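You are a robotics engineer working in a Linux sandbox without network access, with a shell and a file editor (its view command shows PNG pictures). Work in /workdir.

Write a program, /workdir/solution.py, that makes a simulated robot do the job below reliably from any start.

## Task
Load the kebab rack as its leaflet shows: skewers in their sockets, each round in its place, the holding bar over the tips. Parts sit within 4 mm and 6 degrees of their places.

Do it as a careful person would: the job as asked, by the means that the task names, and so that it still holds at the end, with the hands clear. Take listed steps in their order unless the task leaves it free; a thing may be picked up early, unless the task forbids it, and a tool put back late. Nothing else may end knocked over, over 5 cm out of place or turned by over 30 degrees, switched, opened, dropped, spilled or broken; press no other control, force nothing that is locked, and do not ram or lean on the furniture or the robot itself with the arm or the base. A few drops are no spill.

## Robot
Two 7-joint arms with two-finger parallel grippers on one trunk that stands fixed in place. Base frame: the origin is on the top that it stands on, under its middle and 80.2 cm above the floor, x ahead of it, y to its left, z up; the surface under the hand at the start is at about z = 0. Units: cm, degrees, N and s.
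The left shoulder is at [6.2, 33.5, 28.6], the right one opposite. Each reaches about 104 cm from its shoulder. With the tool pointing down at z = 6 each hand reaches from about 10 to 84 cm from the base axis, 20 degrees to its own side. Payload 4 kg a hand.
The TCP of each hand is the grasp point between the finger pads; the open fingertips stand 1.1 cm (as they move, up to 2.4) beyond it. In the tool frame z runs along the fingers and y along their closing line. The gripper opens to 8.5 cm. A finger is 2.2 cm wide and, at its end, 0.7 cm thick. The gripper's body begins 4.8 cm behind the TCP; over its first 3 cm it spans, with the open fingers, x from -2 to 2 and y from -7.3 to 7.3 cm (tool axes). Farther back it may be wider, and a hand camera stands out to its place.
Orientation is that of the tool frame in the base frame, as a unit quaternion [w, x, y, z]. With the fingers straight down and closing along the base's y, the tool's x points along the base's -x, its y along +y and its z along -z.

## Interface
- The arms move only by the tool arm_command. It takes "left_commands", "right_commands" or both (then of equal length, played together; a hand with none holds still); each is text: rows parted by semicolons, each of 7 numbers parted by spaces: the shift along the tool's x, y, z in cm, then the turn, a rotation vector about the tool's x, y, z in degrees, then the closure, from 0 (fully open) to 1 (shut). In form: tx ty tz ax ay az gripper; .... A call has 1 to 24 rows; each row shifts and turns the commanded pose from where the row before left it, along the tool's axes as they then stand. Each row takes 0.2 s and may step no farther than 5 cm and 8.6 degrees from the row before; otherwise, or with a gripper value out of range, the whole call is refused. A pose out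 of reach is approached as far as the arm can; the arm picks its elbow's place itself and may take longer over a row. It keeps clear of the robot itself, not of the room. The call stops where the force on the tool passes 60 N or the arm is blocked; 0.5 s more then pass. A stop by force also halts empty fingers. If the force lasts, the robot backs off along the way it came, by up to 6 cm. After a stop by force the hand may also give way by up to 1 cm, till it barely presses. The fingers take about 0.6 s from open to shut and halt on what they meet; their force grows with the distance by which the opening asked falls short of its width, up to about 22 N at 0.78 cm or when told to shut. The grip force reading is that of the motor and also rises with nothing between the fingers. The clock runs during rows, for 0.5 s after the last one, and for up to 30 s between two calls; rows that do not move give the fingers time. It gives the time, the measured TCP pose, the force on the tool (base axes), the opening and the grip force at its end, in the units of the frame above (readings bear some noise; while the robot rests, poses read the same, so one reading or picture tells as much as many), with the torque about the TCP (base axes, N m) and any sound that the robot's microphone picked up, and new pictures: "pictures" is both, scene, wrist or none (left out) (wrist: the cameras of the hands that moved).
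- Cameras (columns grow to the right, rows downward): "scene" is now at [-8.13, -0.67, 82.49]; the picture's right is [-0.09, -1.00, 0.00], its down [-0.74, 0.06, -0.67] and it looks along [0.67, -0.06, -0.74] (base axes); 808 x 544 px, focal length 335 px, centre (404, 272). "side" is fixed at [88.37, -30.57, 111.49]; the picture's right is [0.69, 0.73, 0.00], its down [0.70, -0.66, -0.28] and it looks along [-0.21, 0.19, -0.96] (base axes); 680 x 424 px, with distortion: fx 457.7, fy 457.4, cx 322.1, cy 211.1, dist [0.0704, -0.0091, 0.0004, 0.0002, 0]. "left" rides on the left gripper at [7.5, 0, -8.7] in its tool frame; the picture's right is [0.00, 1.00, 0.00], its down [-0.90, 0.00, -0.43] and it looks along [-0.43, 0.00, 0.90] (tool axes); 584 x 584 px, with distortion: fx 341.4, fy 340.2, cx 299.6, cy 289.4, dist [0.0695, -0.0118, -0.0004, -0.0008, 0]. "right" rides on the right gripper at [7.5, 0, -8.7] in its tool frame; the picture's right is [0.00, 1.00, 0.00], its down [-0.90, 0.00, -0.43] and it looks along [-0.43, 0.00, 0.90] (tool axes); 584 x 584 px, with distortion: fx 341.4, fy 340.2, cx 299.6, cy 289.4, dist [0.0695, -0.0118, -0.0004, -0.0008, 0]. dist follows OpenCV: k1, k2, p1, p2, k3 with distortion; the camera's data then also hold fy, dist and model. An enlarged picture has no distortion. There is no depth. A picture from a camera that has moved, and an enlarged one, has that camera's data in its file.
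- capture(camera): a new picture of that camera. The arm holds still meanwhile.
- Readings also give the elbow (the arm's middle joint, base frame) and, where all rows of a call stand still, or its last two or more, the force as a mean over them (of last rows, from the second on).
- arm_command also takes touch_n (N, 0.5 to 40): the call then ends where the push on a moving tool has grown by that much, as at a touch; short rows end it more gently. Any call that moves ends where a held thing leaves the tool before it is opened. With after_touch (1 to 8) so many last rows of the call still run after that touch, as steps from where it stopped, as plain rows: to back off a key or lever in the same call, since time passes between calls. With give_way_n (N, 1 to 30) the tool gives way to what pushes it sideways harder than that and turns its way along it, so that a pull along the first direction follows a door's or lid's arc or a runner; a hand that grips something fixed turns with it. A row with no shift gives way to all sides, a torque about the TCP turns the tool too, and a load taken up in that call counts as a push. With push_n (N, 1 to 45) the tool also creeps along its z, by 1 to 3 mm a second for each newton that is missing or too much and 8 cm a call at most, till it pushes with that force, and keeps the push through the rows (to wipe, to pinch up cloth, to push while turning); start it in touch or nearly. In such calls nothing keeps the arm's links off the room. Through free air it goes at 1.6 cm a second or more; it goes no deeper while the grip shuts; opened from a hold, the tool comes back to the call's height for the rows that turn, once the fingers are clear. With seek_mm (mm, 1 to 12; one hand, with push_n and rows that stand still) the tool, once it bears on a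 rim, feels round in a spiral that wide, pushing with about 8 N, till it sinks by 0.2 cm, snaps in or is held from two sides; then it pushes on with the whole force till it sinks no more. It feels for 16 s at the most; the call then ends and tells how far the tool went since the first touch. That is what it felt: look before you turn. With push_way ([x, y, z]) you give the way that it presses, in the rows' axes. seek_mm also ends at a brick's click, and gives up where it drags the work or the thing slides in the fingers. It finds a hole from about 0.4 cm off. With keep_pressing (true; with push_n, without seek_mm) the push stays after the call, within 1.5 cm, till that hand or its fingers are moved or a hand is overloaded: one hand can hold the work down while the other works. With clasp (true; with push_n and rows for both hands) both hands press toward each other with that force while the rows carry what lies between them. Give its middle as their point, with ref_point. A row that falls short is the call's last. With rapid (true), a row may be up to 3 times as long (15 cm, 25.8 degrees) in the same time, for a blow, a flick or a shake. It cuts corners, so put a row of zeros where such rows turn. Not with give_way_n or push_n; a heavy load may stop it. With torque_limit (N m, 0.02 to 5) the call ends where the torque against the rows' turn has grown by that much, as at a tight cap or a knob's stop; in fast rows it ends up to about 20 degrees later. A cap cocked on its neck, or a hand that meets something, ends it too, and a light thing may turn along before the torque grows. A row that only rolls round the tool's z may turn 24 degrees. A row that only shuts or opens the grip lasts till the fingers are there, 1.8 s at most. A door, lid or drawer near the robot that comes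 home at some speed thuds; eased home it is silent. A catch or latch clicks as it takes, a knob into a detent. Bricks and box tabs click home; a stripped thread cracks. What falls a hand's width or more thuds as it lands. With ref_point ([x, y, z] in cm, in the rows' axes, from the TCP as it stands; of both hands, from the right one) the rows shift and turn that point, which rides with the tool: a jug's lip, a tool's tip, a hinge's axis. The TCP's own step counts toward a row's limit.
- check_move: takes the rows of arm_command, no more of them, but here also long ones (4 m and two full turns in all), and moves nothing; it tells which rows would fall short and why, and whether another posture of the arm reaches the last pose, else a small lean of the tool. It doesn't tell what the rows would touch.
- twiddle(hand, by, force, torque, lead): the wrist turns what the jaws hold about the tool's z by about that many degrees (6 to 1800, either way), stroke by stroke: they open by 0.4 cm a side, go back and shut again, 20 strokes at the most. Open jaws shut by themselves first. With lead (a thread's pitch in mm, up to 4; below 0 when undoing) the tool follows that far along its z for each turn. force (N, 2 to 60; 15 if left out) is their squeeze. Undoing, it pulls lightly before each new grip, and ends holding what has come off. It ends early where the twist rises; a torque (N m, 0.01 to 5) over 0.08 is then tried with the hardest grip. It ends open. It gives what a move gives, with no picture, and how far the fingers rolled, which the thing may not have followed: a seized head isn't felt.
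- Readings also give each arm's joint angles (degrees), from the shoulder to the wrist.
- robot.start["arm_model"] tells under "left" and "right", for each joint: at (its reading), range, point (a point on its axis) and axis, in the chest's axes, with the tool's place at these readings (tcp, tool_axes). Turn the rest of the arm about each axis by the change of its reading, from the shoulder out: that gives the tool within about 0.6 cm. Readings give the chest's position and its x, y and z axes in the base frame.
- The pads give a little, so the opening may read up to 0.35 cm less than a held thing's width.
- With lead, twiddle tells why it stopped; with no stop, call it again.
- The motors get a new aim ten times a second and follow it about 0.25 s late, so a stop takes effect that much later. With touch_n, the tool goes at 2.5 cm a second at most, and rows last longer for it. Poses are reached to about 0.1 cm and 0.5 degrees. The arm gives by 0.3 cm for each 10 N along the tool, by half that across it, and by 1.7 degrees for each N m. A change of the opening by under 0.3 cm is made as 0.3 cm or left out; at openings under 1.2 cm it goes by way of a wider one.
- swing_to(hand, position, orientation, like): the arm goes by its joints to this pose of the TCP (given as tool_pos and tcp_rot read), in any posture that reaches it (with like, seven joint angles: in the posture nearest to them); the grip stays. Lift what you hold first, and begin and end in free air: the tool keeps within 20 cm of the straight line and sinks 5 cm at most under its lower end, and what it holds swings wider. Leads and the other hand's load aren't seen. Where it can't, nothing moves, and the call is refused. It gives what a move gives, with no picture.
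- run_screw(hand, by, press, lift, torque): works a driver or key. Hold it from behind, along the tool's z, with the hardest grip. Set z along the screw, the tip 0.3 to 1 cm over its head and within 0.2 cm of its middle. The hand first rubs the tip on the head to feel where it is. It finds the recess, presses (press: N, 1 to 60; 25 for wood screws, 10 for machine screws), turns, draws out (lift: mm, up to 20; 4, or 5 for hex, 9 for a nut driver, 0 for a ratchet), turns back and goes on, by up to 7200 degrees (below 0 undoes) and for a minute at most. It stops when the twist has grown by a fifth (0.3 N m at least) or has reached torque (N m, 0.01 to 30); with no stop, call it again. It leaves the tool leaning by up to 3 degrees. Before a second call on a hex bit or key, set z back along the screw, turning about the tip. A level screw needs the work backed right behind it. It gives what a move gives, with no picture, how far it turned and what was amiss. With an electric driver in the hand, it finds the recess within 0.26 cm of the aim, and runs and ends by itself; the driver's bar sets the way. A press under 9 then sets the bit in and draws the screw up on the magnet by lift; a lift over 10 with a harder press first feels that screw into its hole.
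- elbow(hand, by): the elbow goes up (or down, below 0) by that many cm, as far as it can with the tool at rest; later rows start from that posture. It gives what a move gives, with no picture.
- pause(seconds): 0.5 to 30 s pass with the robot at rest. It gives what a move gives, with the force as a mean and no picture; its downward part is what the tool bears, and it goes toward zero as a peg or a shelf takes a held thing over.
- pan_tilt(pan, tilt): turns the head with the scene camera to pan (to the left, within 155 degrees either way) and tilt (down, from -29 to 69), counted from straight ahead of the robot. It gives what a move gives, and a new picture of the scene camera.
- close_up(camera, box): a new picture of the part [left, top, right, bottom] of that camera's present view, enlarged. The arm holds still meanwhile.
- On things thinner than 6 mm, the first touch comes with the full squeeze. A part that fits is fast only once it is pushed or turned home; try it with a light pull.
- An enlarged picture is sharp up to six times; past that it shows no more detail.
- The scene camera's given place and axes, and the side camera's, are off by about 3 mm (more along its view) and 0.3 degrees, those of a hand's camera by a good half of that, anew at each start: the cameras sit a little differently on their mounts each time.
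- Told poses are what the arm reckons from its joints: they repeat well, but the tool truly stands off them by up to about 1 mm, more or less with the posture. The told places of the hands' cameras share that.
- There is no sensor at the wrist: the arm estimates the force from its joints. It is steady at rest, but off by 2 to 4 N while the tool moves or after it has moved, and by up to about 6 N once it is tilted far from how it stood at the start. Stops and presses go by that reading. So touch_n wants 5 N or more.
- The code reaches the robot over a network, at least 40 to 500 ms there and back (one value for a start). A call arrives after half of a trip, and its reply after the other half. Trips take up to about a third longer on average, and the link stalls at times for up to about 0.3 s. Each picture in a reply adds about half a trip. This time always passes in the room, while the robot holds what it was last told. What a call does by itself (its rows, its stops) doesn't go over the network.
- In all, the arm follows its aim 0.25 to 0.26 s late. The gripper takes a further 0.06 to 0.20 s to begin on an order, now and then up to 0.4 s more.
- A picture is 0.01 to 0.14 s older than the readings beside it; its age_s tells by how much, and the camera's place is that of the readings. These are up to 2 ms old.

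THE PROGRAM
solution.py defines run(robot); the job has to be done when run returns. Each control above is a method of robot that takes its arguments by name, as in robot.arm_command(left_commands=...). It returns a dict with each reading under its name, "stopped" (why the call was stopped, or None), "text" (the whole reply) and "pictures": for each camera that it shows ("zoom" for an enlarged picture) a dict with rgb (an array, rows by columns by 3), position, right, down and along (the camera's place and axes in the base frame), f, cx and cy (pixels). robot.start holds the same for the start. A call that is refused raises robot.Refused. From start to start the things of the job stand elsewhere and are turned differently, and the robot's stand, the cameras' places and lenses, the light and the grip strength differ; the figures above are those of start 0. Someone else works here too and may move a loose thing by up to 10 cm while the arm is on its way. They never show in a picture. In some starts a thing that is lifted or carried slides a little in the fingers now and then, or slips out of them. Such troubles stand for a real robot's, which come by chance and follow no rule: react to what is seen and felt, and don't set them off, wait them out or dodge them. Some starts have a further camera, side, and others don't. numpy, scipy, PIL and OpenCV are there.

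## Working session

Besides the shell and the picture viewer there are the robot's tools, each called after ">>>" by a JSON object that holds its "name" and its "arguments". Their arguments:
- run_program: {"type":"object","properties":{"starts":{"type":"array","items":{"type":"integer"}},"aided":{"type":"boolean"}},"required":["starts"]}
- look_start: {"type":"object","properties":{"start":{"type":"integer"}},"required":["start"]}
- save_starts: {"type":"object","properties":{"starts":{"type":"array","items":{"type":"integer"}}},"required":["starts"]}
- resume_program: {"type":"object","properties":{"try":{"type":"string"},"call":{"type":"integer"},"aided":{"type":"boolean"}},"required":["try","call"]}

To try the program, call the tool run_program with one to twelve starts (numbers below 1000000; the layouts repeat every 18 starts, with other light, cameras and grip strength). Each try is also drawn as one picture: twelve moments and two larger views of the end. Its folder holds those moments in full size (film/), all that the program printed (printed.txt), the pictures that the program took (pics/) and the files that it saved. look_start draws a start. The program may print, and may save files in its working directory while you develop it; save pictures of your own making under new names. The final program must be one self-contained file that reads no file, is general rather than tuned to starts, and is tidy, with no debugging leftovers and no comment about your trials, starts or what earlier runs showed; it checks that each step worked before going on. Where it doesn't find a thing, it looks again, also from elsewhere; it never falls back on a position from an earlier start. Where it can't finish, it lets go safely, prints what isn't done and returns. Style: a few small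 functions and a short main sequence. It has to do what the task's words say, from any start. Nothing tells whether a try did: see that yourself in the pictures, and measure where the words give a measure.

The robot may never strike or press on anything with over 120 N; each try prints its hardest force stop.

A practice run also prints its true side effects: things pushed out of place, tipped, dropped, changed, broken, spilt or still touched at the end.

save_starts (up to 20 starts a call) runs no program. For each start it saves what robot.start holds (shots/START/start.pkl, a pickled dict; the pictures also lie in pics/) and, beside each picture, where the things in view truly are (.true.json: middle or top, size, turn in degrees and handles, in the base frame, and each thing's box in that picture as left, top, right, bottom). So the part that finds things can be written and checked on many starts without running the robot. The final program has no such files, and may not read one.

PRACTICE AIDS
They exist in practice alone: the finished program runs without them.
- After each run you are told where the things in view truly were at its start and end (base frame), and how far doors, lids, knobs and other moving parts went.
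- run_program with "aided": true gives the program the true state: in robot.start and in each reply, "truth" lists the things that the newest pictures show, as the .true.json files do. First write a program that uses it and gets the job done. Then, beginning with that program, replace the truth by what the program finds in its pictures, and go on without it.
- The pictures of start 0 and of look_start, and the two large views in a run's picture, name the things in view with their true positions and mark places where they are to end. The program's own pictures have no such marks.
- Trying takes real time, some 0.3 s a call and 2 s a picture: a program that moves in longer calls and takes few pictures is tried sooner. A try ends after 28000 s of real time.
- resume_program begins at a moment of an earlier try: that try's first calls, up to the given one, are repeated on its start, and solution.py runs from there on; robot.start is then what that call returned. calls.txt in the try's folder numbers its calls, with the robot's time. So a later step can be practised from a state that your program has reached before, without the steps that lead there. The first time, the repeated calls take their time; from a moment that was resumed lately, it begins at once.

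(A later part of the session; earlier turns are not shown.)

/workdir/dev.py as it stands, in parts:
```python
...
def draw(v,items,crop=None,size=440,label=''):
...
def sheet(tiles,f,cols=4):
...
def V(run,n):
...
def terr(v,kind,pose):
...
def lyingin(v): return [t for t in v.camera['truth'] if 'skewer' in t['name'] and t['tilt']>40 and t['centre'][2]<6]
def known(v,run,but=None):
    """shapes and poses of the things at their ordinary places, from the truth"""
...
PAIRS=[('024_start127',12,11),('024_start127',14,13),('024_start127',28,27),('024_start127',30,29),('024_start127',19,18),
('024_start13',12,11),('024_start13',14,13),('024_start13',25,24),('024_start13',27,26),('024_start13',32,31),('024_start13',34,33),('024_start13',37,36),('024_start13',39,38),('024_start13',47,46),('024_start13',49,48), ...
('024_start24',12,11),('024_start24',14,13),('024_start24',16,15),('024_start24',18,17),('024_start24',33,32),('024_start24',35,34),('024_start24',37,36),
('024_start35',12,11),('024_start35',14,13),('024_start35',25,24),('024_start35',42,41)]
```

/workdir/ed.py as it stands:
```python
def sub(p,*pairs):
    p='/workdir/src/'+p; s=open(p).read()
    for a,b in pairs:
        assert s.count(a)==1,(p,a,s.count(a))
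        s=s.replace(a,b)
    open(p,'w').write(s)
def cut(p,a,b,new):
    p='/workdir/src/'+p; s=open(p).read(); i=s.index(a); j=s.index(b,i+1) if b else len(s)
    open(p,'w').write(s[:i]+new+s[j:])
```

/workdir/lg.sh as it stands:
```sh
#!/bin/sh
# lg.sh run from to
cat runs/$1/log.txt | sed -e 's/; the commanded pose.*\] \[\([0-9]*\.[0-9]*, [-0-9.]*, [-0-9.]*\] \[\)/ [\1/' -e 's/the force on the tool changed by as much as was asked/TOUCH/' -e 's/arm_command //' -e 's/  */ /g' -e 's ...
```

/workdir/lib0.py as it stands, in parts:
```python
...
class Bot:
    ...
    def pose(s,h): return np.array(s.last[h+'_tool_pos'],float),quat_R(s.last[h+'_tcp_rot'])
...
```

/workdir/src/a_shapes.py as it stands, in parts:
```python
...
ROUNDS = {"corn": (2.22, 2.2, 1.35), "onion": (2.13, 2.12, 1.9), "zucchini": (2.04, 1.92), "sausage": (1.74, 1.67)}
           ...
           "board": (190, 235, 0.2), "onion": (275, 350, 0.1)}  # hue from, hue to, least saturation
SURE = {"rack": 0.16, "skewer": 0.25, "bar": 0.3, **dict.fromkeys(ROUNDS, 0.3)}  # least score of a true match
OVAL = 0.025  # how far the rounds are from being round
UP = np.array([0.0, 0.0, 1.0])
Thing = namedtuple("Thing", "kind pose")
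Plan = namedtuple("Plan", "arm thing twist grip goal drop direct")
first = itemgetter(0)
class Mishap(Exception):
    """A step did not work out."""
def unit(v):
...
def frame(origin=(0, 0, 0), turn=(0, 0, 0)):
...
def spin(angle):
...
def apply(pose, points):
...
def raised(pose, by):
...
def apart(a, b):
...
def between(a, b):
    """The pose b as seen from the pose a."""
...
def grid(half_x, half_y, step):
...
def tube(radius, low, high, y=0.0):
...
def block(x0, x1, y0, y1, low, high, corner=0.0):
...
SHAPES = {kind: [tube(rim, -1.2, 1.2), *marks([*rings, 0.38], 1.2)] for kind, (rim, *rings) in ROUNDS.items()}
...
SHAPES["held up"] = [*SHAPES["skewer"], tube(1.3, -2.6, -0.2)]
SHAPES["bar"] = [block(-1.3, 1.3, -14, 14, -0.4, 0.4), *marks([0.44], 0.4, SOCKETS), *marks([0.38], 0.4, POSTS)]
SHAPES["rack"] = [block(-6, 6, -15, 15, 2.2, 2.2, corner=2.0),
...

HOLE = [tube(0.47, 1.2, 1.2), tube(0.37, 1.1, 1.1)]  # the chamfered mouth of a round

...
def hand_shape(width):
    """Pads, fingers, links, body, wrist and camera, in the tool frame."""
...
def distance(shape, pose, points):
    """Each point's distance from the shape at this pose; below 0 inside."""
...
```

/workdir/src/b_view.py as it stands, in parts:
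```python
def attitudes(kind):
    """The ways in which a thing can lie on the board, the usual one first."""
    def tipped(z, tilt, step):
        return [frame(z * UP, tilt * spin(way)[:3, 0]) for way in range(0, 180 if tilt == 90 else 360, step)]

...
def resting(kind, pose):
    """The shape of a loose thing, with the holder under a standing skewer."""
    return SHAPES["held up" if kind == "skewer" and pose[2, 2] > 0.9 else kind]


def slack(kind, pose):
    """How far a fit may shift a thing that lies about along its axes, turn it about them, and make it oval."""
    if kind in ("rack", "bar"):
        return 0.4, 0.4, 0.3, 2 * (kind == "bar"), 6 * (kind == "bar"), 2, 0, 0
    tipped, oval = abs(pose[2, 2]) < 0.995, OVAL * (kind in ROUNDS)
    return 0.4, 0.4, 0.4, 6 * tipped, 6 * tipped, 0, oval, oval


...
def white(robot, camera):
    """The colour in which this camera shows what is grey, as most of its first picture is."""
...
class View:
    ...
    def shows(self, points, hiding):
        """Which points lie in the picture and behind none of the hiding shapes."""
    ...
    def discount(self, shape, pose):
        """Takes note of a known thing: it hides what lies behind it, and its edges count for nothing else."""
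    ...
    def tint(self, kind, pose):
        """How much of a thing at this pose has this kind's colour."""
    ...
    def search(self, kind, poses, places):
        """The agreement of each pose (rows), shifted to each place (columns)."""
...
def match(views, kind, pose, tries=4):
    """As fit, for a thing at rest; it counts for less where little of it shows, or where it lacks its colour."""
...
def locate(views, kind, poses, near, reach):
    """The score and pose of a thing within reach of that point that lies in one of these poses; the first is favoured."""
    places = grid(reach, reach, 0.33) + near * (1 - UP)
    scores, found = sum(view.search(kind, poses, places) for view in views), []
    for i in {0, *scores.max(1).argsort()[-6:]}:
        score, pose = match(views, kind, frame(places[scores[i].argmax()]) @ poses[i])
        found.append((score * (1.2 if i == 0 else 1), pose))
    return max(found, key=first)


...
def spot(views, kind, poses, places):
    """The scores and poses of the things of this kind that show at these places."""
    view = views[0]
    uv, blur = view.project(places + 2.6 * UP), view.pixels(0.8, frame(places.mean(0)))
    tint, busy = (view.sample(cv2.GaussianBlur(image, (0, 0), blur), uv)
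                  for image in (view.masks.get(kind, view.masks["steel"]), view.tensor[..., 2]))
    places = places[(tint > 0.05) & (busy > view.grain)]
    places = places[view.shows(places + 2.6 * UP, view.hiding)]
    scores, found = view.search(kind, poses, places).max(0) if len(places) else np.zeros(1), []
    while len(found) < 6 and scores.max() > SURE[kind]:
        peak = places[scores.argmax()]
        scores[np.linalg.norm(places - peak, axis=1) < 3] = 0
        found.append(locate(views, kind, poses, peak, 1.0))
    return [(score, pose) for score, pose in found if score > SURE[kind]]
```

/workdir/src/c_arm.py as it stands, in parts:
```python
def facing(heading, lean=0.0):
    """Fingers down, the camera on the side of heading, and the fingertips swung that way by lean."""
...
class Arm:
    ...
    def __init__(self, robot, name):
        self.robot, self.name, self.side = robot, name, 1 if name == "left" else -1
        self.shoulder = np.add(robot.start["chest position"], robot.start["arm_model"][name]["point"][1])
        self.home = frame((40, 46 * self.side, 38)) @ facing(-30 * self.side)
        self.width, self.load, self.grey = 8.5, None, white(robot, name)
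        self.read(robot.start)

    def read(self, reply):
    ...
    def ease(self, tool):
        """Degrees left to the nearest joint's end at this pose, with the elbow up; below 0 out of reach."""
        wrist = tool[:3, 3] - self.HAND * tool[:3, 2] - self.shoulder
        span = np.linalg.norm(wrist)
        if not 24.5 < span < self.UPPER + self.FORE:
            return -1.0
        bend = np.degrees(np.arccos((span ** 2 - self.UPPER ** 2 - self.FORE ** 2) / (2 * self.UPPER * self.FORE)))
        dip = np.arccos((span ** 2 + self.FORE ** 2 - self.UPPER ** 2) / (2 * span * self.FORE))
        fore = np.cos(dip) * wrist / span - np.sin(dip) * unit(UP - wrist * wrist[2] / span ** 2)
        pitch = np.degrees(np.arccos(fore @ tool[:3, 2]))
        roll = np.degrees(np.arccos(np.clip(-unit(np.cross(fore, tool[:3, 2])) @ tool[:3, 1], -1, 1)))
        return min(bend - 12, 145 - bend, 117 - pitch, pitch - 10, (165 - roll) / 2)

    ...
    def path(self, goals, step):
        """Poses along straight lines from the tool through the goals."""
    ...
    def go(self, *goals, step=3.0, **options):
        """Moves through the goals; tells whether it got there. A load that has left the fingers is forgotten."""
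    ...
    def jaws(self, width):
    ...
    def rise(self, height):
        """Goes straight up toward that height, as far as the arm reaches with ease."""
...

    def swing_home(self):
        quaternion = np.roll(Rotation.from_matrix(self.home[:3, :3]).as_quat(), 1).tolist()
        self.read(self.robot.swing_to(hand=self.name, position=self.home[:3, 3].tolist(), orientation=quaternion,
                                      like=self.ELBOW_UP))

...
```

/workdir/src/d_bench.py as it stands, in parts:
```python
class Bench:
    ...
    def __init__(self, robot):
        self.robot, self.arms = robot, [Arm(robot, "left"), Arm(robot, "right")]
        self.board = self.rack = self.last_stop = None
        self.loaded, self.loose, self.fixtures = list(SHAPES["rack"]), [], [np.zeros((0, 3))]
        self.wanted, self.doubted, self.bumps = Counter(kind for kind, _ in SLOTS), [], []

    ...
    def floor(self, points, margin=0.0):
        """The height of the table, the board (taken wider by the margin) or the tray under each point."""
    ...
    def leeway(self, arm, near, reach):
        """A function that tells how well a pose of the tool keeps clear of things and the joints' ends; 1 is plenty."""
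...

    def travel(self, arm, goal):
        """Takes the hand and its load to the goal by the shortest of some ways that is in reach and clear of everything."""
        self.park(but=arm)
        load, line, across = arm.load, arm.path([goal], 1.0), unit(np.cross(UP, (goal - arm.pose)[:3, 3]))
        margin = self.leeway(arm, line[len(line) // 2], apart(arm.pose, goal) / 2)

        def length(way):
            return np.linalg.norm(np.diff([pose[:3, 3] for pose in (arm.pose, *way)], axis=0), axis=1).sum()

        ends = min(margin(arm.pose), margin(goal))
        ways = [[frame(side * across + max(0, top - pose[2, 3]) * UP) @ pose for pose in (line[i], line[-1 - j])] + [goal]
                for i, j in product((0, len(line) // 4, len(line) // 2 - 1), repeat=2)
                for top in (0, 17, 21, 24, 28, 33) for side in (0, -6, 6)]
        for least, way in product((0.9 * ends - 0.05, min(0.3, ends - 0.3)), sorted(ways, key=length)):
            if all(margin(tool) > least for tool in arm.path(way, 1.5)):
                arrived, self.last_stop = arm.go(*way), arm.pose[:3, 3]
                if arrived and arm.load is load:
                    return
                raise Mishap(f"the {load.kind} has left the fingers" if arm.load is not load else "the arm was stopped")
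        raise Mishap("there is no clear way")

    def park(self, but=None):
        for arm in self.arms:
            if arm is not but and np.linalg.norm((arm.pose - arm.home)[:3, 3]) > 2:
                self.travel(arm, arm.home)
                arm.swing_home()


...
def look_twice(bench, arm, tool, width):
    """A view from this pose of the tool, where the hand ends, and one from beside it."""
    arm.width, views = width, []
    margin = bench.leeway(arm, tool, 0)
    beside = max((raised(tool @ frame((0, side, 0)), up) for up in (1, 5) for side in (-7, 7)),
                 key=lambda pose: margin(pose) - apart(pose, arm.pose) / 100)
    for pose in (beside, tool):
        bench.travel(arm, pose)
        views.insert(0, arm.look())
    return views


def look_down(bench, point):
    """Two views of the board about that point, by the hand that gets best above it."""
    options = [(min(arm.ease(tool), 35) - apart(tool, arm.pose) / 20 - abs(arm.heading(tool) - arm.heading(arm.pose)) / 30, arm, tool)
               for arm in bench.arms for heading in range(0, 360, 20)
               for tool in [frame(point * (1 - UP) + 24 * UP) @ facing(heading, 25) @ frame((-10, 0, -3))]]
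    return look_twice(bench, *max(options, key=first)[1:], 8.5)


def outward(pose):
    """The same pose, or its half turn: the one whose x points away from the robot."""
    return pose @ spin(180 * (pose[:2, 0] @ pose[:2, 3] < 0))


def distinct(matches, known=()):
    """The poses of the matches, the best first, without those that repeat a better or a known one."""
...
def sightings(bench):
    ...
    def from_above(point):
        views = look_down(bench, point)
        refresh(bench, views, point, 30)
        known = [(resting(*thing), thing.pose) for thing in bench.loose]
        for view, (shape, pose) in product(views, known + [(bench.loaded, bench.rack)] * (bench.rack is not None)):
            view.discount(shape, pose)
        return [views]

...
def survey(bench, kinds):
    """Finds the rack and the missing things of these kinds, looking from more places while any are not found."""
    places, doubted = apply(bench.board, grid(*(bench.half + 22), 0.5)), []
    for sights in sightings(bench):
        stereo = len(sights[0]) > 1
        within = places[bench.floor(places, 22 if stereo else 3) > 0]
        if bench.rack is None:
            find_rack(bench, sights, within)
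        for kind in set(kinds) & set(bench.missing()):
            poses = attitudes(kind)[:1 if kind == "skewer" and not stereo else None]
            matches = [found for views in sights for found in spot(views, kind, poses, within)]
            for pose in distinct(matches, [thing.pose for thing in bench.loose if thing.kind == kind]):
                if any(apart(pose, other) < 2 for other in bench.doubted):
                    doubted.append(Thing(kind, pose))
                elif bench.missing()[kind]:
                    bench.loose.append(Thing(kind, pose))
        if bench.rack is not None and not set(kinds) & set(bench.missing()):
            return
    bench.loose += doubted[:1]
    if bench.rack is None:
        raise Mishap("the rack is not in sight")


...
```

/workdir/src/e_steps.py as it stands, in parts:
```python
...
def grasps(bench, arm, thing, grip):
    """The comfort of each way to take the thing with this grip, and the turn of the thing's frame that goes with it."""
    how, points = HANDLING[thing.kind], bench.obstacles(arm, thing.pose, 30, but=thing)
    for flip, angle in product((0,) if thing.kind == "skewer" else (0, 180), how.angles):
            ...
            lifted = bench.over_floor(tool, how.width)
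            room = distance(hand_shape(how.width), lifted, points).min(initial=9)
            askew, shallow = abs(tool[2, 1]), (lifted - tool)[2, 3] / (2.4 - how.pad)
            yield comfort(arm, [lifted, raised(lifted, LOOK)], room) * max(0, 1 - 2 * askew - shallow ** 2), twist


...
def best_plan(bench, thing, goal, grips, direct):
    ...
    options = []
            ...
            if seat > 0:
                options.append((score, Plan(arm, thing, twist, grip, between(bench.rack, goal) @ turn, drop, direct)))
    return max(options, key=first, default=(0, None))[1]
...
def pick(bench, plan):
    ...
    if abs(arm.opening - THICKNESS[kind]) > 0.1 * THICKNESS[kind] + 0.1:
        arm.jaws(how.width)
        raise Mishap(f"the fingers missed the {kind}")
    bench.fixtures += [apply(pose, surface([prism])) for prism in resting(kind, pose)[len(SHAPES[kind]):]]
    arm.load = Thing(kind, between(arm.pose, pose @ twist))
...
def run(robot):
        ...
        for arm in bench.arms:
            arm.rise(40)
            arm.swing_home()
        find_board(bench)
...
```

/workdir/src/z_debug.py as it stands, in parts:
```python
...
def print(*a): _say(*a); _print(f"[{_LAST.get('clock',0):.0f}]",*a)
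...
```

```bash
cd /workdir && python - <<'E'
from ed import *
sub('a_shapes.py',('''SHAPES["bar"] = [block''','''SHAPES["fallen"] = [tube(0.2, -2.6, 10.6), SHAPES["skewer"][1]]  # from the side, only the rod's bright middle shows
SHAPES["bar"] = [block'''))
sub('b_view.py',('''    return SHAPES["held up" if kind == "skewer" and pose[2, 2] > 0.9 else kind]''','''    return SHAPES[kind if kind != "skewer" else "held up" if pose[2, 2] > 0.9 else "fallen"]'''))
E
cat > t25.py <<'E'
from dev import *
import sys
part=int(sys.argv[1])
for run,a,b in PAIRS[part::2]:
    vs=[V(run,a),V(run,b)]
    ts=[t for t in lyingin(vs[0]) if vs[0].shows(np.array([t['centre']],float),vs[0].hiding)[0]]
    kn,rack,ld=known(vs[0],run)
    for v in vs:
        for s,p in kn+[(ld,rack)]: v.discount(s,p)
    places=apply(rack,grid(24,50,.5))
    t0=time.time(); SURE['skewer']=0.15
    f=spot(vs,'skewer',attitudes('skewer'),places)
    def d(s,p):
        e,tl=terr(vs[0],'skewer',p)
        return f'*{s:.2f} {e} dt{np.degrees(np.arccos(p[2,2]))-tl:.0f}' if np.linalg.norm(e)<2 else f'{s:.2f}{p[:2,3].round(0)}'
    print(run[4:],a,len(ts),f'{time.time()-t0:.0f}s',*[d(*o) for o in sorted(f,key=first,reverse=True)][:4],flush=True)
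E
export OMP_NUM_THREADS=1 OPENBLAS_NUM_THREADS=1; (python t25.py 0 > v/o1 2>&1 &  python t25.py 1 > v/o2 2>&1; wait); cat v/o1 v/o2
```

```text
start127 12 1 36s 0.43[30. -8.] 0.28[32. -7.] 0.21[ 30. -19.] 0.20[48. 13.]
start127 28 1 30s 0.21[49. 13.] 0.17[58. 43.]
start127 19 1 25s *0.37 [-0.02 -0.31 -0.18] dt3
start13 14 1 29s *0.45 [ 0.08  0.   -0.06] dt0
start13 27 1 23s *0.49 [-0.   -0.    0.01] dt1 0.18[40. 14.]
start13 34 1 23s *0.32 [ 0.08 -0.35 -0.13] dt-5 0.22[45. 30.]
start13 39 1 23s *0.46 [ 0.01 -0.09  0.12] dt-1
start13 49 1 28s *0.50 [ 0.01  0.15 -0.14] dt1 0.25[43. -6.] 0.20[40. 14.] 0.17[ 38. -10.]
start13 55 1 25s *0.52 [ 0.01 -0.21  0.17] dt0
start24 14 1 27s 0.28[38. 13.] 0.24[35. 13.] 0.23[38.  3.] 0.21[35. 23.]
start24 18 0 25s 0.26[36. -9.] 0.26[ 35. -22.] 0.21[ 49. -30.] 0.16[ 56. -31.]
start24 35 1 28s *0.42 [-0.04  0.28 -0.15] dt1 0.19[35.  3.]
start35 12 1 26s *0.26 [ 1.24 -0.09 -0.04] dt-6 0.20[63.  8.]
start35 25 1 27s *0.51 [-0.19 -0.2  -0.02] dt-0 0.29[36. -3.] 0.19[ 37. -12.]
start127 14 1 35s *0.55 [ 0.15 -0.17  0.14] dt-1 0.21[29. -9.] 0.20[31.  3.] 0.19[49. 13.]
start127 30 1 29s *0.50 [-0.05  0.32  0.03] dt0 0.15[57. 43.] 0.15[63. 28.]
start13 12 1 33s *0.41 [ 0.06 -0.05  0.03] dt0 0.22[ 44. -14.] 0.19[ 53. -20.] 0.16[59. -4.]
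start13 25 1 25s *0.47 [ 0.12  0.01 -0.11] dt-1 0.21[40. 14.] 0.18[35. -9.]
start13 32 1 22s *0.33 [-0.1  -0.14  0.06] dt0 0.27[48. 40.] 0.17[43. 31.]
start13 37 1 22s 0.19[36. 52.] 0.17[25. 42.]
start13 47 1 30s *0.49 [ 0.01  0.13 -0.17] dt1 0.22[40. 14.] 0.17[41. -4.]
start13 51 1 38s 0.24[ 45. -11.] 0.17[ 43. -13.]
start24 12 1 28s 0.35[37. 13.] 0.22[39.  3.] 0.18[54. 27.] 0.16[54. 35.]
start24 16 1 29s 0.23[37. 13.] 0.23[33. 12.] 0.16[62. -1.]
start24 33 2 26s *0.36 [ 0.42 -0.01  0.18] dt1
start24 37 1 25s *0.43 [ 0.   -0.15  0.48] dt-1
start35 14 1 30s *0.52 [-0.1  -0.19 -0.02] dt-0 0.37[64.  1.] 0.19[ 64. -21.]
start35 42 1 27s *0.30 [-0.41 -0.41  0.6 ] dt-14 0.19[64.  8.]
```

```bash
cd /workdir && cat > t26.py <<'E'
from dev import *
import sys
tiles=[]
for run,a,b in [('024_start127',12,11),('024_start127',28,27),('024_start13',37,36),('024_start13',51,50),('024_start24',12,11),('024_start24',16,15),('024_start35',12,11),('024_start35',42,41)]:
    vs=[V(run,a),V(run,b)]
    t=[t for t in lyingin(vs[0]) if vs[0].shows(np.array([t['centre']],float),vs[0].hiding)[0]][0]
    kn,rack,ld=known(vs[0],run)
    for v in vs:
        for s,p in kn+[(ld,rack)]: v.discount(s,p)
    poses=attitudes('skewer'); places=grid(5,5,.5)+np.array(t['centre'])*(1-UP)
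    sc=vs[0].search('skewer',poses,places); i,j=np.unravel_index(sc.argmax(),sc.shape); P=frame(places[j])@poses[i]
    s,Q=locate(vs,'skewer',poses,places[j],1)
    print(run,a,f'{sc.max():.2f}',terr(vs[0],'skewer',P),f'{s:.2f}',terr(vs[0],'skewer',Q),vs[0].tint('skewer',Q))
    for v in vs:
        rgb=v.camera['rgb']; v.camera['rgb']=np.where((v.tensor[...,2]==0)[...,None],rgb//2,rgb)
        tiles.append(draw(v,[(SHAPES['fallen'],Q)],size=400,label=f'{run} {a} {s:.2f}'))
sheet(tiles,'v/a.png',4)
E
python t26.py
```

```text
024_start127 12 0.41 (array([ 0.2 , -0.08,  0.47]), 97) 0.40 (array([ 0.11, -0.26,  0.05]), 97) 1.0
024_start127 28 0.45 (array([ 0.04, -0.18,  0.01]), 97) 0.46 (array([ 0.11, -0.26, -0.02]), 97) 1.0
024_start13 37 0.33 (array([-0.05,  0.13,  0.01]), 97) 0.38 (array([-0.05, -0.01, -0.17]), 97) 0.9226353
024_start13 51 0.41 (array([ 0.  ,  0.32, -0.43]), 79) 0.38 (array([-0.12, -0.1 , -0.01]), 79) 0.9451265
024_start24 12 0.31 (array([-0.15, -0.01, -0.39]), 97) 0.40 (array([-0.31, -0.1 ,  0.35]), 97) 1.0
024_start24 16 0.27 (array([1.69, 7.71, 0.47]), 97) 0.11 (array([0.79, 8.73, 0.59]), 97) 0.9580369
024_start35 12 0.69 (array([-3.  , -4.45,  1.54]), 86) 0.25 (array([ 1.25, -0.09, -0.03]), 86) 0.9285714
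024_start35 42 0.45 (array([-0.69, -0.21,  0.47]), 97) 0.29 (array([-0.24, -0.25,  0.02]), 97) 1.0
```

View /workdir/v/a.png

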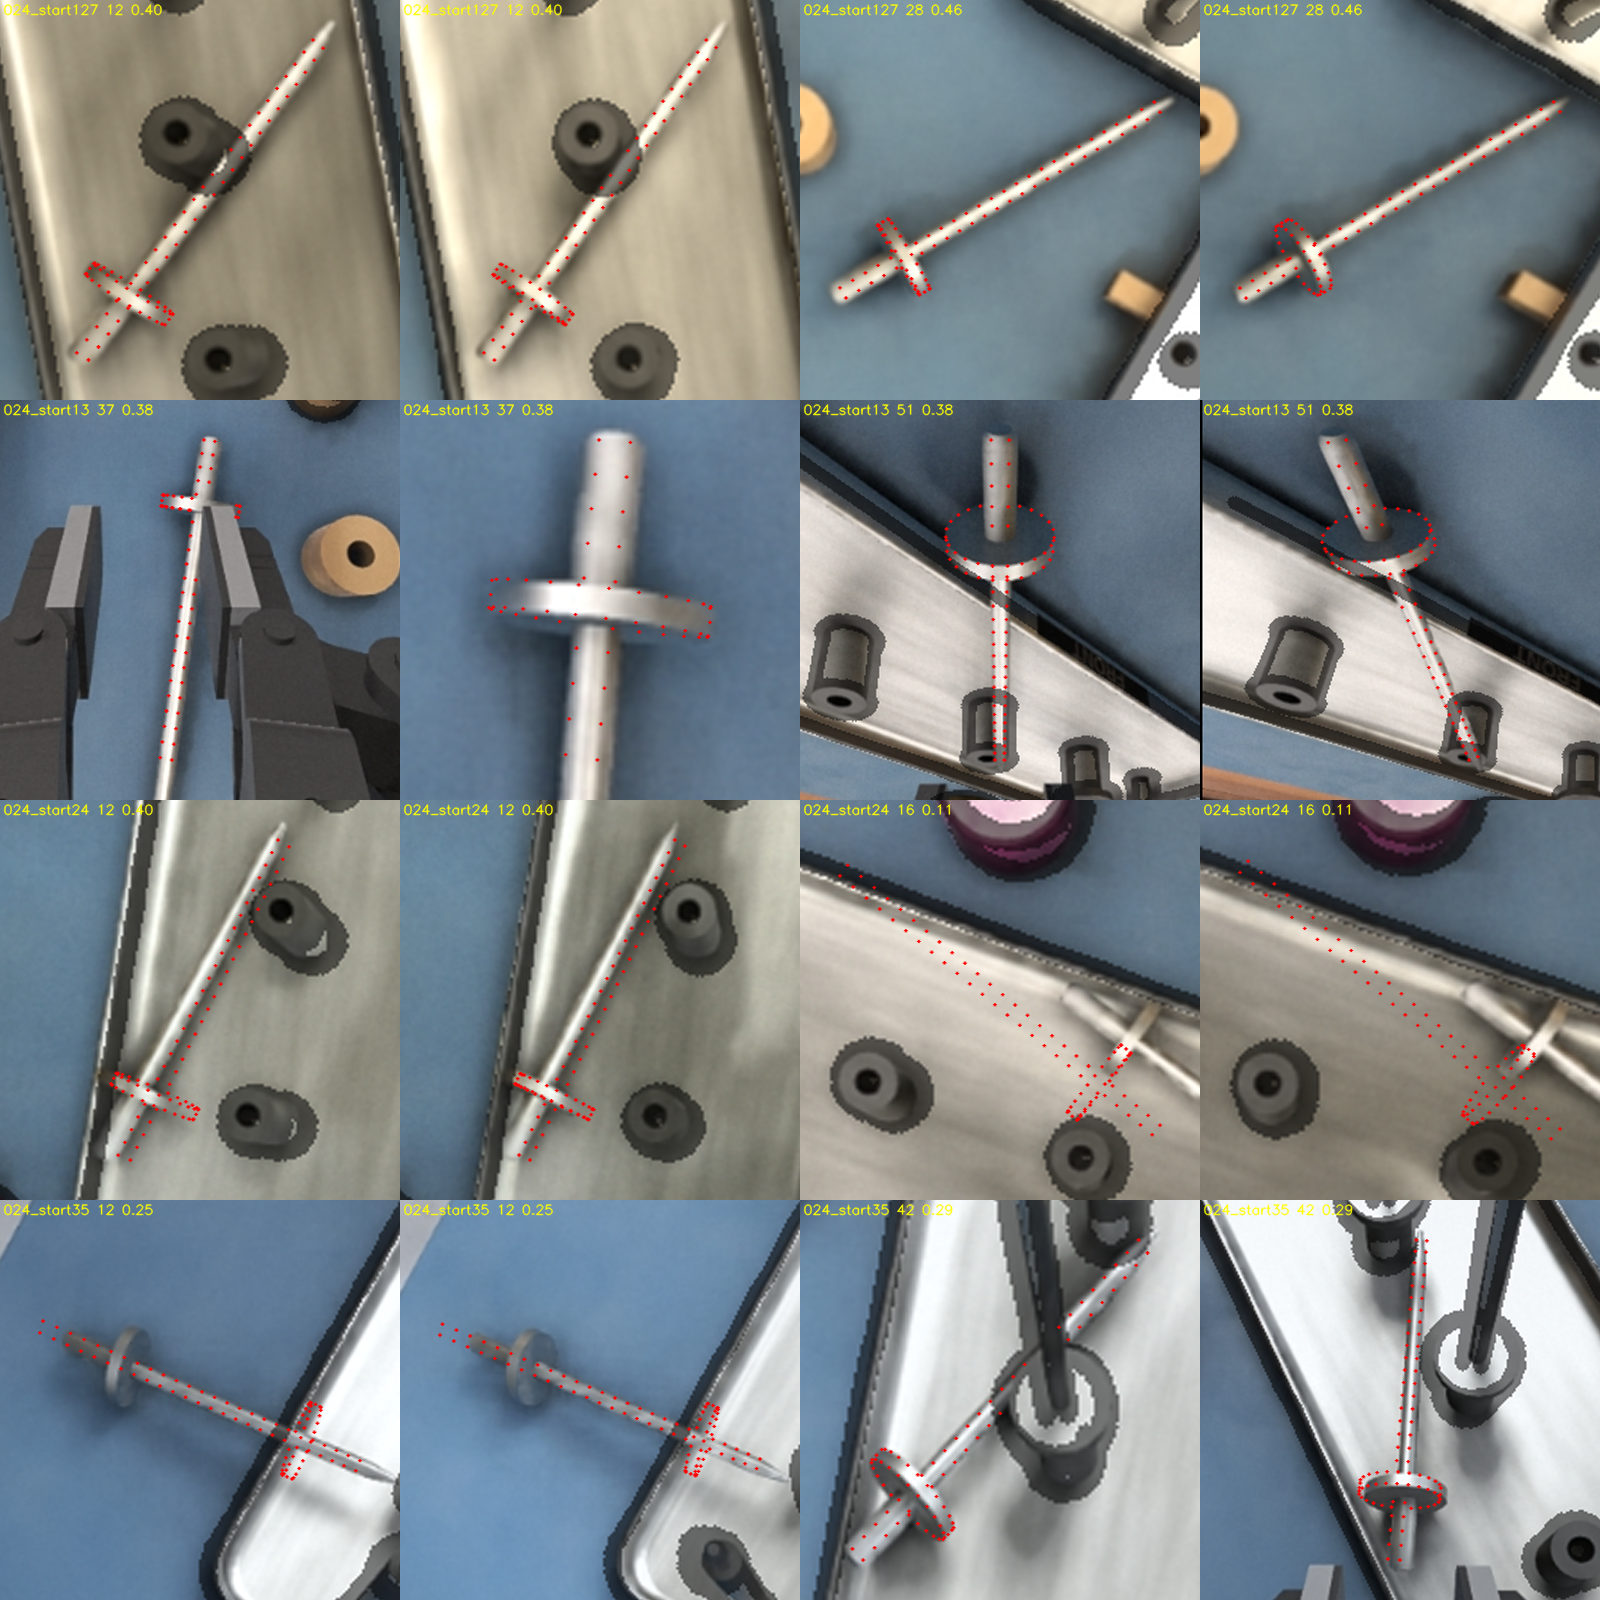

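```bash
cd /workdir && python - <<'E'
from ed import *
sub('b_view.py',('''    scores, found = view.search(kind, poses, places).max(0) if len(places) else np.zeros(1), []
    while len(found) < 6 and scores.max() > SURE[kind]:
        peak = places[scores.argmax()]
        scores[np.linalg.norm(places - peak, axis=1) < 3] = 0
''','''    if not len(places):
        return []
    scores, found = np.mean([view.search(kind, poses, places) for view in views], 0).max(0), []
    while len(found) < 6 * len(views) and scores.max() > 0.8 * SURE[kind]:
        peak = places[scores.argmax()]
        scores[np.linalg.norm(places - peak, axis=1) < 2] = 0
'''))
s=open('t25.py').read()
s=s.replace("for s,p in kn+[(ld,rack)]","for s,p in kn+[(ld+WALL,rack)]").replace("part=int","WALL=[block(-5.5,5.5,-14.5,14.5,1.5,1.5,1.5)]\npart=int").replace("grid(24,50,.5))","grid(21,50,.5)+[2,0,0])").replace("SURE['skewer']=0.15","SURE['skewer']=0.2")
open('t25.py','w').write(s)
E
export OMP_NUM_THREADS=1 OPENBLAS_NUM_THREADS=1; (python t25.py 0 > v/o1 2>&1 &  python t25.py 1 > v/o2 2>&1; wait) & 
sh lg.sh 024_start13 150 420 | grep -v "^.*fit #" | head -60
```

```text
[164|47] lower True off [0.01 0.05 0.2 ] F [-0.3, 4.0, 2.1] open 0.57 J [16. 53. 16. 104. -97. 61. -30.]
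[167|50] DONE skewer
[169|51] PLAN 3s skewer [38.78 35.7 3.69] left lean 10 h 0 t 10 -> -85 [-0. 0. 4.2] drop 0.0 
[181|55] locate #22 4s skewer 0.51 [38.49 35.82 3.48] tilt 0 err [-0.01 0.12 -0.12] truetilt 0
[197|61] DROPPED at [49.61, 15.71, 18.61]
[197|61] Trying again: the skewer has left the fingers.
[221|72] spot #27 skewer 21s 0.37[49.9 17.5]t83*
[221|72] survey 22s 12 of 12
[221|72] PLAN 7s skewer [49.92 17.52 2.74] left lean 90 h 122 t 8 -> 135 [12.64 17.22 2.36] drop 0.0 PUT DOWN
[267|79] locate #29 7s skewer 0.20 [50.12 17.47 2.33] tilt 89 err [-4.35 6.94 0.1 ] truetilt 97
[294|89] PLAN 1s skewer [50.15 29.03 2.29] left lean 55 h 135 t 42 -> 85 [-0. 0. 4.2] drop 0.0 
[301|93] locate #32 3s skewer 0.36 [49.16 28.06 2.3 ] tilt 83 err [-0.08 -0.03 -0.1 ] truetilt 97
[306|94] PLAN 11s skewer [49.16 28.06 2.3 ] left lean 90 h 142 t 10 -> 135 [2.72 32.12 2.46] drop 0.0 PUT DOWN
[323|98] locate #34 4s skewer 0.20 [49.56 27.98 2.52] tilt 83 err [0.57 0.24 1.16] truetilt 97
[343|105] ! left stopped in row 2 (left hand): TOUCH [33.82, 30.39, 3.99] [1.2, 0.7, 2.5] open 0.61 [25. 32. 21. 133. -16. 23. -127.]
[347|108] PLAN 1s skewer [32.41 31.95 2.08] right lean 55 h 136 t 42 -> 186 [0. 0. 4.2] drop 0.0 
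[370|116] locate #37 5s skewer 0.28 [33.68 33.16 2.55] tilt 78 err [-0.16 -0.03 -0.25] truetilt 97
[378|117] PLAN 8s skewer [33.68 33.16 2.55] right lean 90 h 127 t 12 -> 135 [-11.68 32.61 2.78] drop 0.0 PUT DOWN
[392|121] locate #39 5s skewer 0.24 [33.88 32.98 2.58] tilt 87 err [0.02 -0.32 0.9 ] truetilt 97
[412|128] ! right stopped in row 2 (right hand): TOUCH [23.45, 20.49, 3.73] [1.6, -0.9, 0.4] open 0.57 [60. 50. -14. 84. 7. 44. 61.]
[416|131] SKIP skewer
[416|131] PLAN 3s skewer [33.71 40.6 3.58] left lean 45 h -50 t 45 -> 246 [0. 7. 4.2] drop 0.0 
```

```bash
cd /workdir && sh lg.sh 024_start35 150 700 | grep -v "^.*fit #" | head -50
```

```text
[172|37] locate #16 4s skewer 0.33 [70.83 2.04 2.48] tilt 87 err [0.15 -0.07 -0.45] truetilt 86
[201|49] lower True off [0.01 0.03 0.07] F [-2.3, -0.7, 0.8] open 0.59 J [26. 67. 12. 54. -62. 73. -63.]
[204|52] DONE skewer
[206|53] PLAN 3s skewer [67.44 22.79 3.67] left lean 10 h -60 t 10 -> -41 [0. 0. 4.2] drop 0.0 
[220|58] locate #22 4s skewer 0.67 [67.41 22.83 3.53] tilt 0 err [-0.09 -0.17 -0.07] truetilt 0
[239|64] DROPPED at [57.3, -5.93, 19.3]
[239|64] Trying again: the skewer has left the fingers.
[253|72] spot #27 skewer 29s 0.31[32.2 7.1]t84 0.31[28.4 6.5]t85 0.27[35.9 7.6]t70
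[253|72] survey 30s 12 of 12
[253|72] PLAN 8s skewer [67.46 29.94 3.31] left lean 10 h -60 t 10 -> -30 [0. 0. 4.2] drop 0.0 
[290|76] locate #29 3s skewer 0.68 [67.41 29.81 3.6 ] tilt 0 err [-0.09 -0.19 0. ] truetilt 0
[317|88] lower True off [-0.03 -0.04 0.09] F [-0.6, -2.6, 1.7] open 0.59 J [47. 50. 21. 67. -18. 56. 4.]
[320|91] DONE skewer
[320|91] Trying again: no skewer is in reach.
[339|99] spot #37 skewer 31s
[376|103] spot #39 skewer 25s 0.25[62.8 -4.5]t83
[376|103] survey 58s 11 of 11
[376|103] PLAN 1s skewer [62.76 -4.54 2.7 ] left lean 45 h 242 t 38 -> 180 [0. 7. 4.2] drop 0.0 
[414|107] locate #41 8s skewer 0.24 [62.6 -4.72 2.42] tilt 86 err [-0.61 -0.64 0.41] truetilt 97
[414|107] Trying again: the skewer is not where it was.
[438|116] spot #45 skewer 23s 0.27[31.8 6.6]t78
[438|116] survey 23s 11 of 11
[438|116] Trying again: no skewer is in reach.
[480|122] spot #47 skewer 22s 0.31[31.2 7.8]t70
[480|122] survey 23s 11 of 11
[480|122] Trying again: no skewer is in reach.
[512|126] spot #49 skewer 30s 0.28[32.5 18.2]t84
[512|126] survey 31s 11 of 11
[512|126] Trying again: no skewer is in reach.
[550|130] spot #51 skewer 21s
[591|137] spot #53 skewer 38s 0.38[63. -4.3]t85*
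[634|143] spot #55 skewer 33s
[676|149] spot #57 skewer 31s
```

```bash
cd /workdir && sleep 500; cat v/o1 v/o2
```

```text
start127 12 1 63s *0.43 [ 0.11 -0.25  0.07] dt-0
start127 28 1 53s *0.46 [ 0.11 -0.26 -0.05] dt-5
start127 19 1 33s *0.37 [-0.02 -0.31 -0.18] dt3
start13 14 1 59s *0.33 [0.06 0.12 0.09] dt8
start13 27 1 55s *0.42 [-0.   -0.    0.01] dt1
start13 34 1 31s *0.32 [ 0.02 -0.23  0.68] dt-7 *0.30 [0.33 0.02 0.83] dt-10 0.22[45. 30.]
start13 39 1 25s *0.46 [ 0.01 -0.09  0.12] dt-1
start13 49 1 50s *0.48 [ 0.01  0.15 -0.14] dt1 0.25[43. -6.]
start13 55 1 44s *0.52 [ 0.01 -0.21  0.17] dt0
start24 14 1 50s *0.38 [ 0.36  0.18 -0.13] dt2
start127 14 1 59s *0.55 [ 0.16 -0.17  0.13] dt-1
start127 30 1 41s *0.50 [-0.05  0.32  0.03] dt0
start13 12 1 52s *0.41 [ 0.06 -0.05  0.03] dt0
start13 25 1 56s *0.40 [ 0.12  0.01 -0.11] dt-1
start13 32 1 47s *0.33 [-0.1  -0.14  0.06] dt0 0.27[48. 40.] 0.25[48. 41.] *0.22 [ 0.24 -0.41  0.05] dt-3
start13 37 1 45s *0.40 [-0.05 -0.01 -0.17] dt4 0.20[ 9. 28.]
start13 47 1 56s *0.46 [ 0.01  0.13 -0.17] dt1
start13 51 1 62s *0.38 [-0.12 -0.11 -0.01] dt0 0.23[ 51. -13.]
start24 12 1 54s 0.38[39. 13.] *0.28 [-0.32 -0.1   0.36] dt-5 0.28[41. 13.] 0.22[39.  3.]
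```

```bash
cd /workdir && sh lg.sh 024_start13 416 1500 | grep -v "^.*fit #" | head -32 | cut -c1-230; tail -n 4 v/o1; tail -n 5 v/o2; grep -h -m2 -A3 "check_move" runs/00[1-9]*/printed.txt | head -20
```

```text
[416|131] SKIP skewer
[416|131] PLAN 3s skewer [33.71 40.6 3.58] left lean 45 h -50 t 45 -> 246 [0. 7. 4.2] drop 0.0 
[436|138] locate #42 4s skewer 0.51 [33.7 40.82 3.6 ] tilt 0 err [0.1 0.12 -0. ] truetilt 0
[453|146] Trying again: the rack is not where it was.
[472|150] ! left stopped in row 2 (left hand): TOUCH [54.03, 12.92, 5.16] [3.9, 1.8, 0.4] open 0.53 [59. 75. 43. 57. 0. 87. -122.]
[482|156] spot #47 rack 16s 0.36[53.4 8.1]t0 0.19[48.5 13.1]t0
[504|160] locate #49 0s rack 0.54 [53.39 8.14 0.02] tilt 0 err [-0.01 0.14 0.02] truetilt 0 yawerr -0.1
[504|160] survey 18s 11 of 11
[504|160] PLAN 8s skewer [53.82 18.45 2.4 ] left lean 45 h 90 t 38 -> 135 [-12.41 6.96 2.38] drop 0.0 PUT DOWN
[521|164] locate #51 7s skewer 0.24 [53.9 18.42 2.39] tilt 80 err [-0.17 8.16 -1.56] truetilt 79
[521|164] Trying again: the skewer is not where it was.
[554|176] spot #55 skewer 33s 0.28[24.8 -7.4]t78 0.27[15. -2.9]t88
[554|176] survey 34s 11 of 11
[554|176] Trying again: no skewer is in reach.
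[591|180] spot #57 skewer 32s 0.40[21.9 21.9]t87*
[591|180] survey 35s 11 of 11
[591|180] PLAN 2s skewer [21.9 21.85 2.38] right lean 55 h 135 t 38 -> -75 [0. 7. 4.2] drop 0.0 
[630|184] locate #59 6s skewer 0.40 [21.79 21.75 2.83] tilt 83 err [-0.02 -0.25 0.39] truetilt 96
[654|191] ! right None ['right hand out of reach, approached as far as the arm can: row 3 (row 3: joint 6, 7 at its end (1 is at the shoulder); short by 0.6 cm and 5.0 degrees)'] [36.91, 10.
[654|191] Trying again: the arm was stopped.
[655|192] ! right None ['right hand out of reach, approached as far as the arm can: row 2 (row 2: joint 6, 7 at its end (1 is at the shoulder); short by 1.2 cm and 0.0 degrees)'] [36.84, 10.
[666|193] ! right None ['right hand out of reach, approached as far as the arm can: row 13 (row 13: joint 7 at its end (1 is at the shoulder); short by 2.0 cm and 3.0 degrees)'] [57.2, -7.86
[666|193] Trying again: the arm was stopped.
[676|195] ! right None ['right hand out of reach, approached as far as the arm can: row 3 (row 3: joint 7 at its end (1 is at the shoulder); short by 2.8 cm and 4.0 degrees)'] [57.22, -7.95,
[676|195] Trying again: the arm was stopped.
[686|197] ! right None ['right hand out of reach, approached as far as the arm can: row 3 (row 3: joint 7 at its end (1 is at the shoulder); short by 2.7 cm and 4.0 degrees)'] [57.17, -7.77,
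[686|197] Trying again: the arm was stopped.
[694|198] ! right None ['right hand out of reach, approached as far as the arm can: row 3 (row 3: joint 7 at its end (1 is at the shoulder); short by 2.7 cm and 4.0 degrees)'] [57.44, -8.15,
[694|198] Trying again: the arm was stopped.
[704|200] ! right None ['right hand out of reach, approached as far as the arm can: row 3 (row 3: joint 7 at its end (1 is at the shoulder); short by 2.7 cm and 4.0 degrees)'] [57.36, -7.8, 
[704|200] Trying again: the arm was stopped.
[712|201] ! right None ['right hand out of reach, approached as far as the arm can: row 3 (row 3: joint 7 at its end (1 is at the shoulder); short by 2.7 cm and 4.0 degrees)'] [57.56, -8.31,
start13 49 1 50s *0.48 [ 0.01  0.15 -0.14] dt1 0.25[43. -6.]
start13 55 1 44s *0.52 [ 0.01 -0.21  0.17] dt0
start24 14 1 50s *0.38 [ 0.36  0.18 -0.13] dt2
start24 18 0 50s 0.27[ 48. -32.] 0.23[ 42. -22.] 0.21[ 56. -31.]
start13 37 1 45s *0.40 [-0.05 -0.01 -0.17] dt4 0.20[ 9. 28.]
start13 47 1 56s *0.46 [ 0.01  0.13 -0.17] dt1
start13 51 1 62s *0.38 [-0.12 -0.11 -0.01] dt0 0.23[ 51. -13.]
start24 12 1 54s 0.38[39. 13.] *0.28 [-0.32 -0.1   0.36] dt-5 0.28[41. 13.] 0.22[39.  3.]
start24 16 1 54s *0.32 [-0.07  0.23 -0.09] dt-2 0.20[67. 36.]
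```

```bash
cd /workdir && tail -n 4 v/o1; tail -n 4 v/o2; python - <<'E'
from ed import *
sub('a_shapes.py',('''SURE = {"rack": 0.16, "skewer": 0.25, "bar": 0.3, **dict.fromkeys(ROUNDS, 0.3)}''','''SURE = {"rack": 0.16, "skewer": 0.28, "bar": 0.3, **dict.fromkeys(ROUNDS, 0.3)}'''),
('''"arm thing twist grip goal drop direct")''','''"arm thing twist grip goal drop direct comfort")'''),
('''HOLE = [''','''WALL = block(-5.5, 5.5, -14.5, 14.5, 1.5, 1.5, corner=1.5)  # where the tray's floor ends
HOLE = ['''))
sub('b_view.py',('''        return [frame(z * UP, tilt * spin(way)[:3, 0]) for way in''','''        return [spin(way) @ frame(z * UP, (tilt, 0, 0)) for way in'''),
('''def slack(kind, pose):''','''def level(pose):
    """Whether a thing stands or lies as it would on a bare floor."""
    return abs(pose[2, 2] - np.cos(np.radians([0, 90, 96.7]))).min() < 0.01


def slack(kind, pose):'''),
('''    return 0.4, 0.4, 0.4, 6 * tipped, 6 * tipped, 0, oval, oval''','''    return 0.4, 0.4, 0.4, 6 * (not level(pose)), 6 * tipped, 0, oval, oval'''),
('''    """The score and pose of a thing within reach of that point that lies in one of these poses; the first is favoured."""''',
'''    """The score and pose of a thing within reach of that point that lies in one of these poses; level ones are favoured."""'''),
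('''    for i in {0, *scores.max(1).argsort()[-6:]}:
        score, pose = match(views, kind, frame(places[scores[i].argmax()]) @ poses[i])
        found.append((score * (1.2 if i == 0 else 1), pose))
''','''    ranked = scores.max(1).argsort()[::-1]
    for i in {0, *ranked[:4], *[i for i in ranked if level(poses[i])][:3]}:
        score, pose = match(views, kind, frame(places[scores[i].argmax()]) @ poses[i])
        found.append((score * (1.2 if i == 0 else 1.1 if level(poses[i]) else 1), pose))
'''))
cut('d_bench.py','    def travel(self, arm, goal):','    def park(','''    def way(self, arm, goal):
        """The shortest of some ways to the goal that keeps the hand and its load in reach and clear of everything."""
        line, across = arm.path([goal], 1.0), unit(np.cross(UP, (goal - arm.pose)[:3, 3]))
        margin = self.leeway(arm, line[len(line) // 2], apart(arm.pose, goal) / 2)
        ends = [(end[:3, 3], margin(end) - 0.15) for end in (arm.pose, goal)]

        def length(way):
            return np.linalg.norm(np.diff([pose[:3, 3] for pose in (arm.pose, *way)], axis=0), axis=1).sum()

        def clear(tool, least):
            return margin(tool) > min(least, *(there + np.linalg.norm(tool[:3, 3] - end) / 20 for end, there in ends))

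        ways = [[frame(side * across + max(0, top - pose[2, 3]) * UP) @ pose for pose in (line[i], line[-1 - j])] + [goal]
                for i, j in product((0, len(line) // 4, len(line) // 2 - 1), repeat=2)
                for top in (0, 17, 21, 24, 28, 33) for side in (0, -6, 6)]
        for least, way in product((0.85, 0.25), sorted(ways, key=length)) if margin(goal) > 0 else ():
            if all(clear(tool, least) for tool in arm.path(way, 1.5)):
                return way

    def travel(self, arm, goal):
        """Takes the hand and its load to the goal; where it doesn't get there, it sets out once more from its home."""
        self.park(but=arm)
        load = arm.load
        for _ in range(2):
            way = self.way(arm, goal)
            if way and arm.go(*way) and arm.load is load:
                self.last_stop = goal[:3, 3]
                return
            self.last_stop = arm.pose[:3, 3]
            if arm.load is not load:
                raise Mishap(f"the {load.kind} has left the fingers")
            arm.go_home()
        arm.unreached.append(goal)
        raise Mishap("the hand did not get there")

''')
sub('d_bench.py',('''                self.travel(arm, arm.home)
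                arm.swing_home()''','''                arm.go(*self.way(arm, arm.home) or [arm.pose])
                arm.go_home()'''),
('''        self.loaded, self.loose, self.fixtures = list(SHAPES["rack"]), [], [np.zeros((0, 3))]''','''        self.loaded, self.loose, self.fixtures = list(SHAPES["rack"]), [], []'''),
('''                 key=lambda pose: margin(pose) - apart(pose, arm.pose) / 100)''','''                 key=lambda pose: margin(pose) - apart(pose, arm.pose) / 100)'''),
('''[(bench.loaded, bench.rack)] * (bench.rack''','''[([*bench.loaded, WALL], bench.rack)] * (bench.rack'''),
('''    places, doubted = apply(bench.board, grid(*(bench.half + 22), 0.5)), []
''','''    places, doubted = apply(bench.board, grid(*(bench.half + 22), 0.5)), []
    places = places[cKDTree(bench.fixtures[0]).query(places + 2 * UP)[0] > 2]
'''))
cut('d_bench.py','def look_down(','def outward(','''def look_down(bench, point):
    """Two views of the board about that point, by the hand that gets best above it."""
    options, inward = [], unit((bench.board[:3, 3] - point) * (1 - UP))
    for arm in bench.arms:
        arm.width = 8.5
        margin = bench.leeway(arm, frame(point), 25)
        for heading, off in product(range(0, 360, 20), (0, 6, 12)):
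            tool = frame(point * (1 - UP) + off * inward + 24 * UP) @ facing(heading, 25) @ frame((-10, 0, -3))
            effort = off + apart(tool, arm.pose) / 20 + abs(arm.heading(tool) - arm.heading(arm.pose)) / 30
            options.append((min(arm.ease(tool), 35) + 50 * margin(tool) - effort, arm, tool))
    return look_twice(bench, *max(options, key=first)[1:], 8.5)


''')
sub('c_arm.py',('''        self.width, self.load, self.grey = 8.5, None, white(robot, name)''','''        self.width, self.load, self.unreached, self.grey = 8.5, None, [], white(robot, name)'''),
('''        if not 24.5 < span < self.UPPER + self.FORE:
''','''        given_up = any(np.linalg.norm((tool - goal)[:3] * (10, 10, 10, 1)) < 4 for goal in self.unreached)
        if given_up or not 24.5 < span < self.UPPER + self.FORE:
'''),
('''    def swing_home(self):
''','''    def go_home(self):
        """Goes up and swings to the place where the arm waits, in its usual posture."""
        self.rise(40)
'''))
sub('e_steps.py',('''            arm.rise(40)
            arm.swing_home()''','''            arm.go_home()'''),
('''            room = distance(hand_shape(how.width), lifted, points).min(initial=9)
''','''            room = min(distance(hand_shape(how.width), raised(lifted, by), points).min(initial=9) for by in (0, 3))
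'''),
('''between(bench.rack, goal) @ turn, drop, direct)))''','''between(bench.rack, goal) @ turn, drop, direct, min(ease, seat))))'''),
('''        arm.jaws(how.width)
        raise Mishap(f"the fingers missed''','''        arm.jaws(how.width)
        bench.doubted.append(pose)
        raise Mishap(f"the fingers missed'''))
E
grep -n "swing_home\|def check\|def swing" mock.py mock2.py | head; grep -n "rise\b" src/*.py | head -20
```

```text
start24 14 1 50s *0.38 [ 0.36  0.18 -0.13] dt2
start24 18 0 50s 0.27[ 48. -32.] 0.23[ 42. -22.] 0.21[ 56. -31.]
start24 35 1 59s *0.39 [-0.04  0.28 -0.15] dt1
start35 12 1 57s *0.47 [-0.11 -0.26  0.06] dt-1
start24 12 1 54s 0.38[39. 13.] *0.28 [-0.32 -0.1   0.36] dt-5 0.28[41. 13.] 0.22[39.  3.]
start24 16 1 54s *0.32 [-0.07  0.23 -0.09] dt-2 0.20[67. 36.]
start24 33 2 57s *0.54 [ 0.24 -0.04  0.31] dt-1
start24 37 1 45s *0.32 [ 0.14 -0.25 -0.71] dt0 *0.28 [-0.37 -0.41  0.15] dt-12
mock.py:21:    def swing_to(s,hand,position,orientation,like):
mock2.py:7:    for a in b.arms: a.swing_home()
src/c_arm.py:75:    def rise(self, height):
src/c_arm.py:83:        self.rise(40)
src/e_steps.py:177:        arm.rise((goal @ plan.grip)[2, 3] + how.hover - goal[2, 3])
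src/e_steps.py:191:    arm.rise(tool[2, 3] + LOOK)
src/e_steps.py:198:        arm.rise(19)
```

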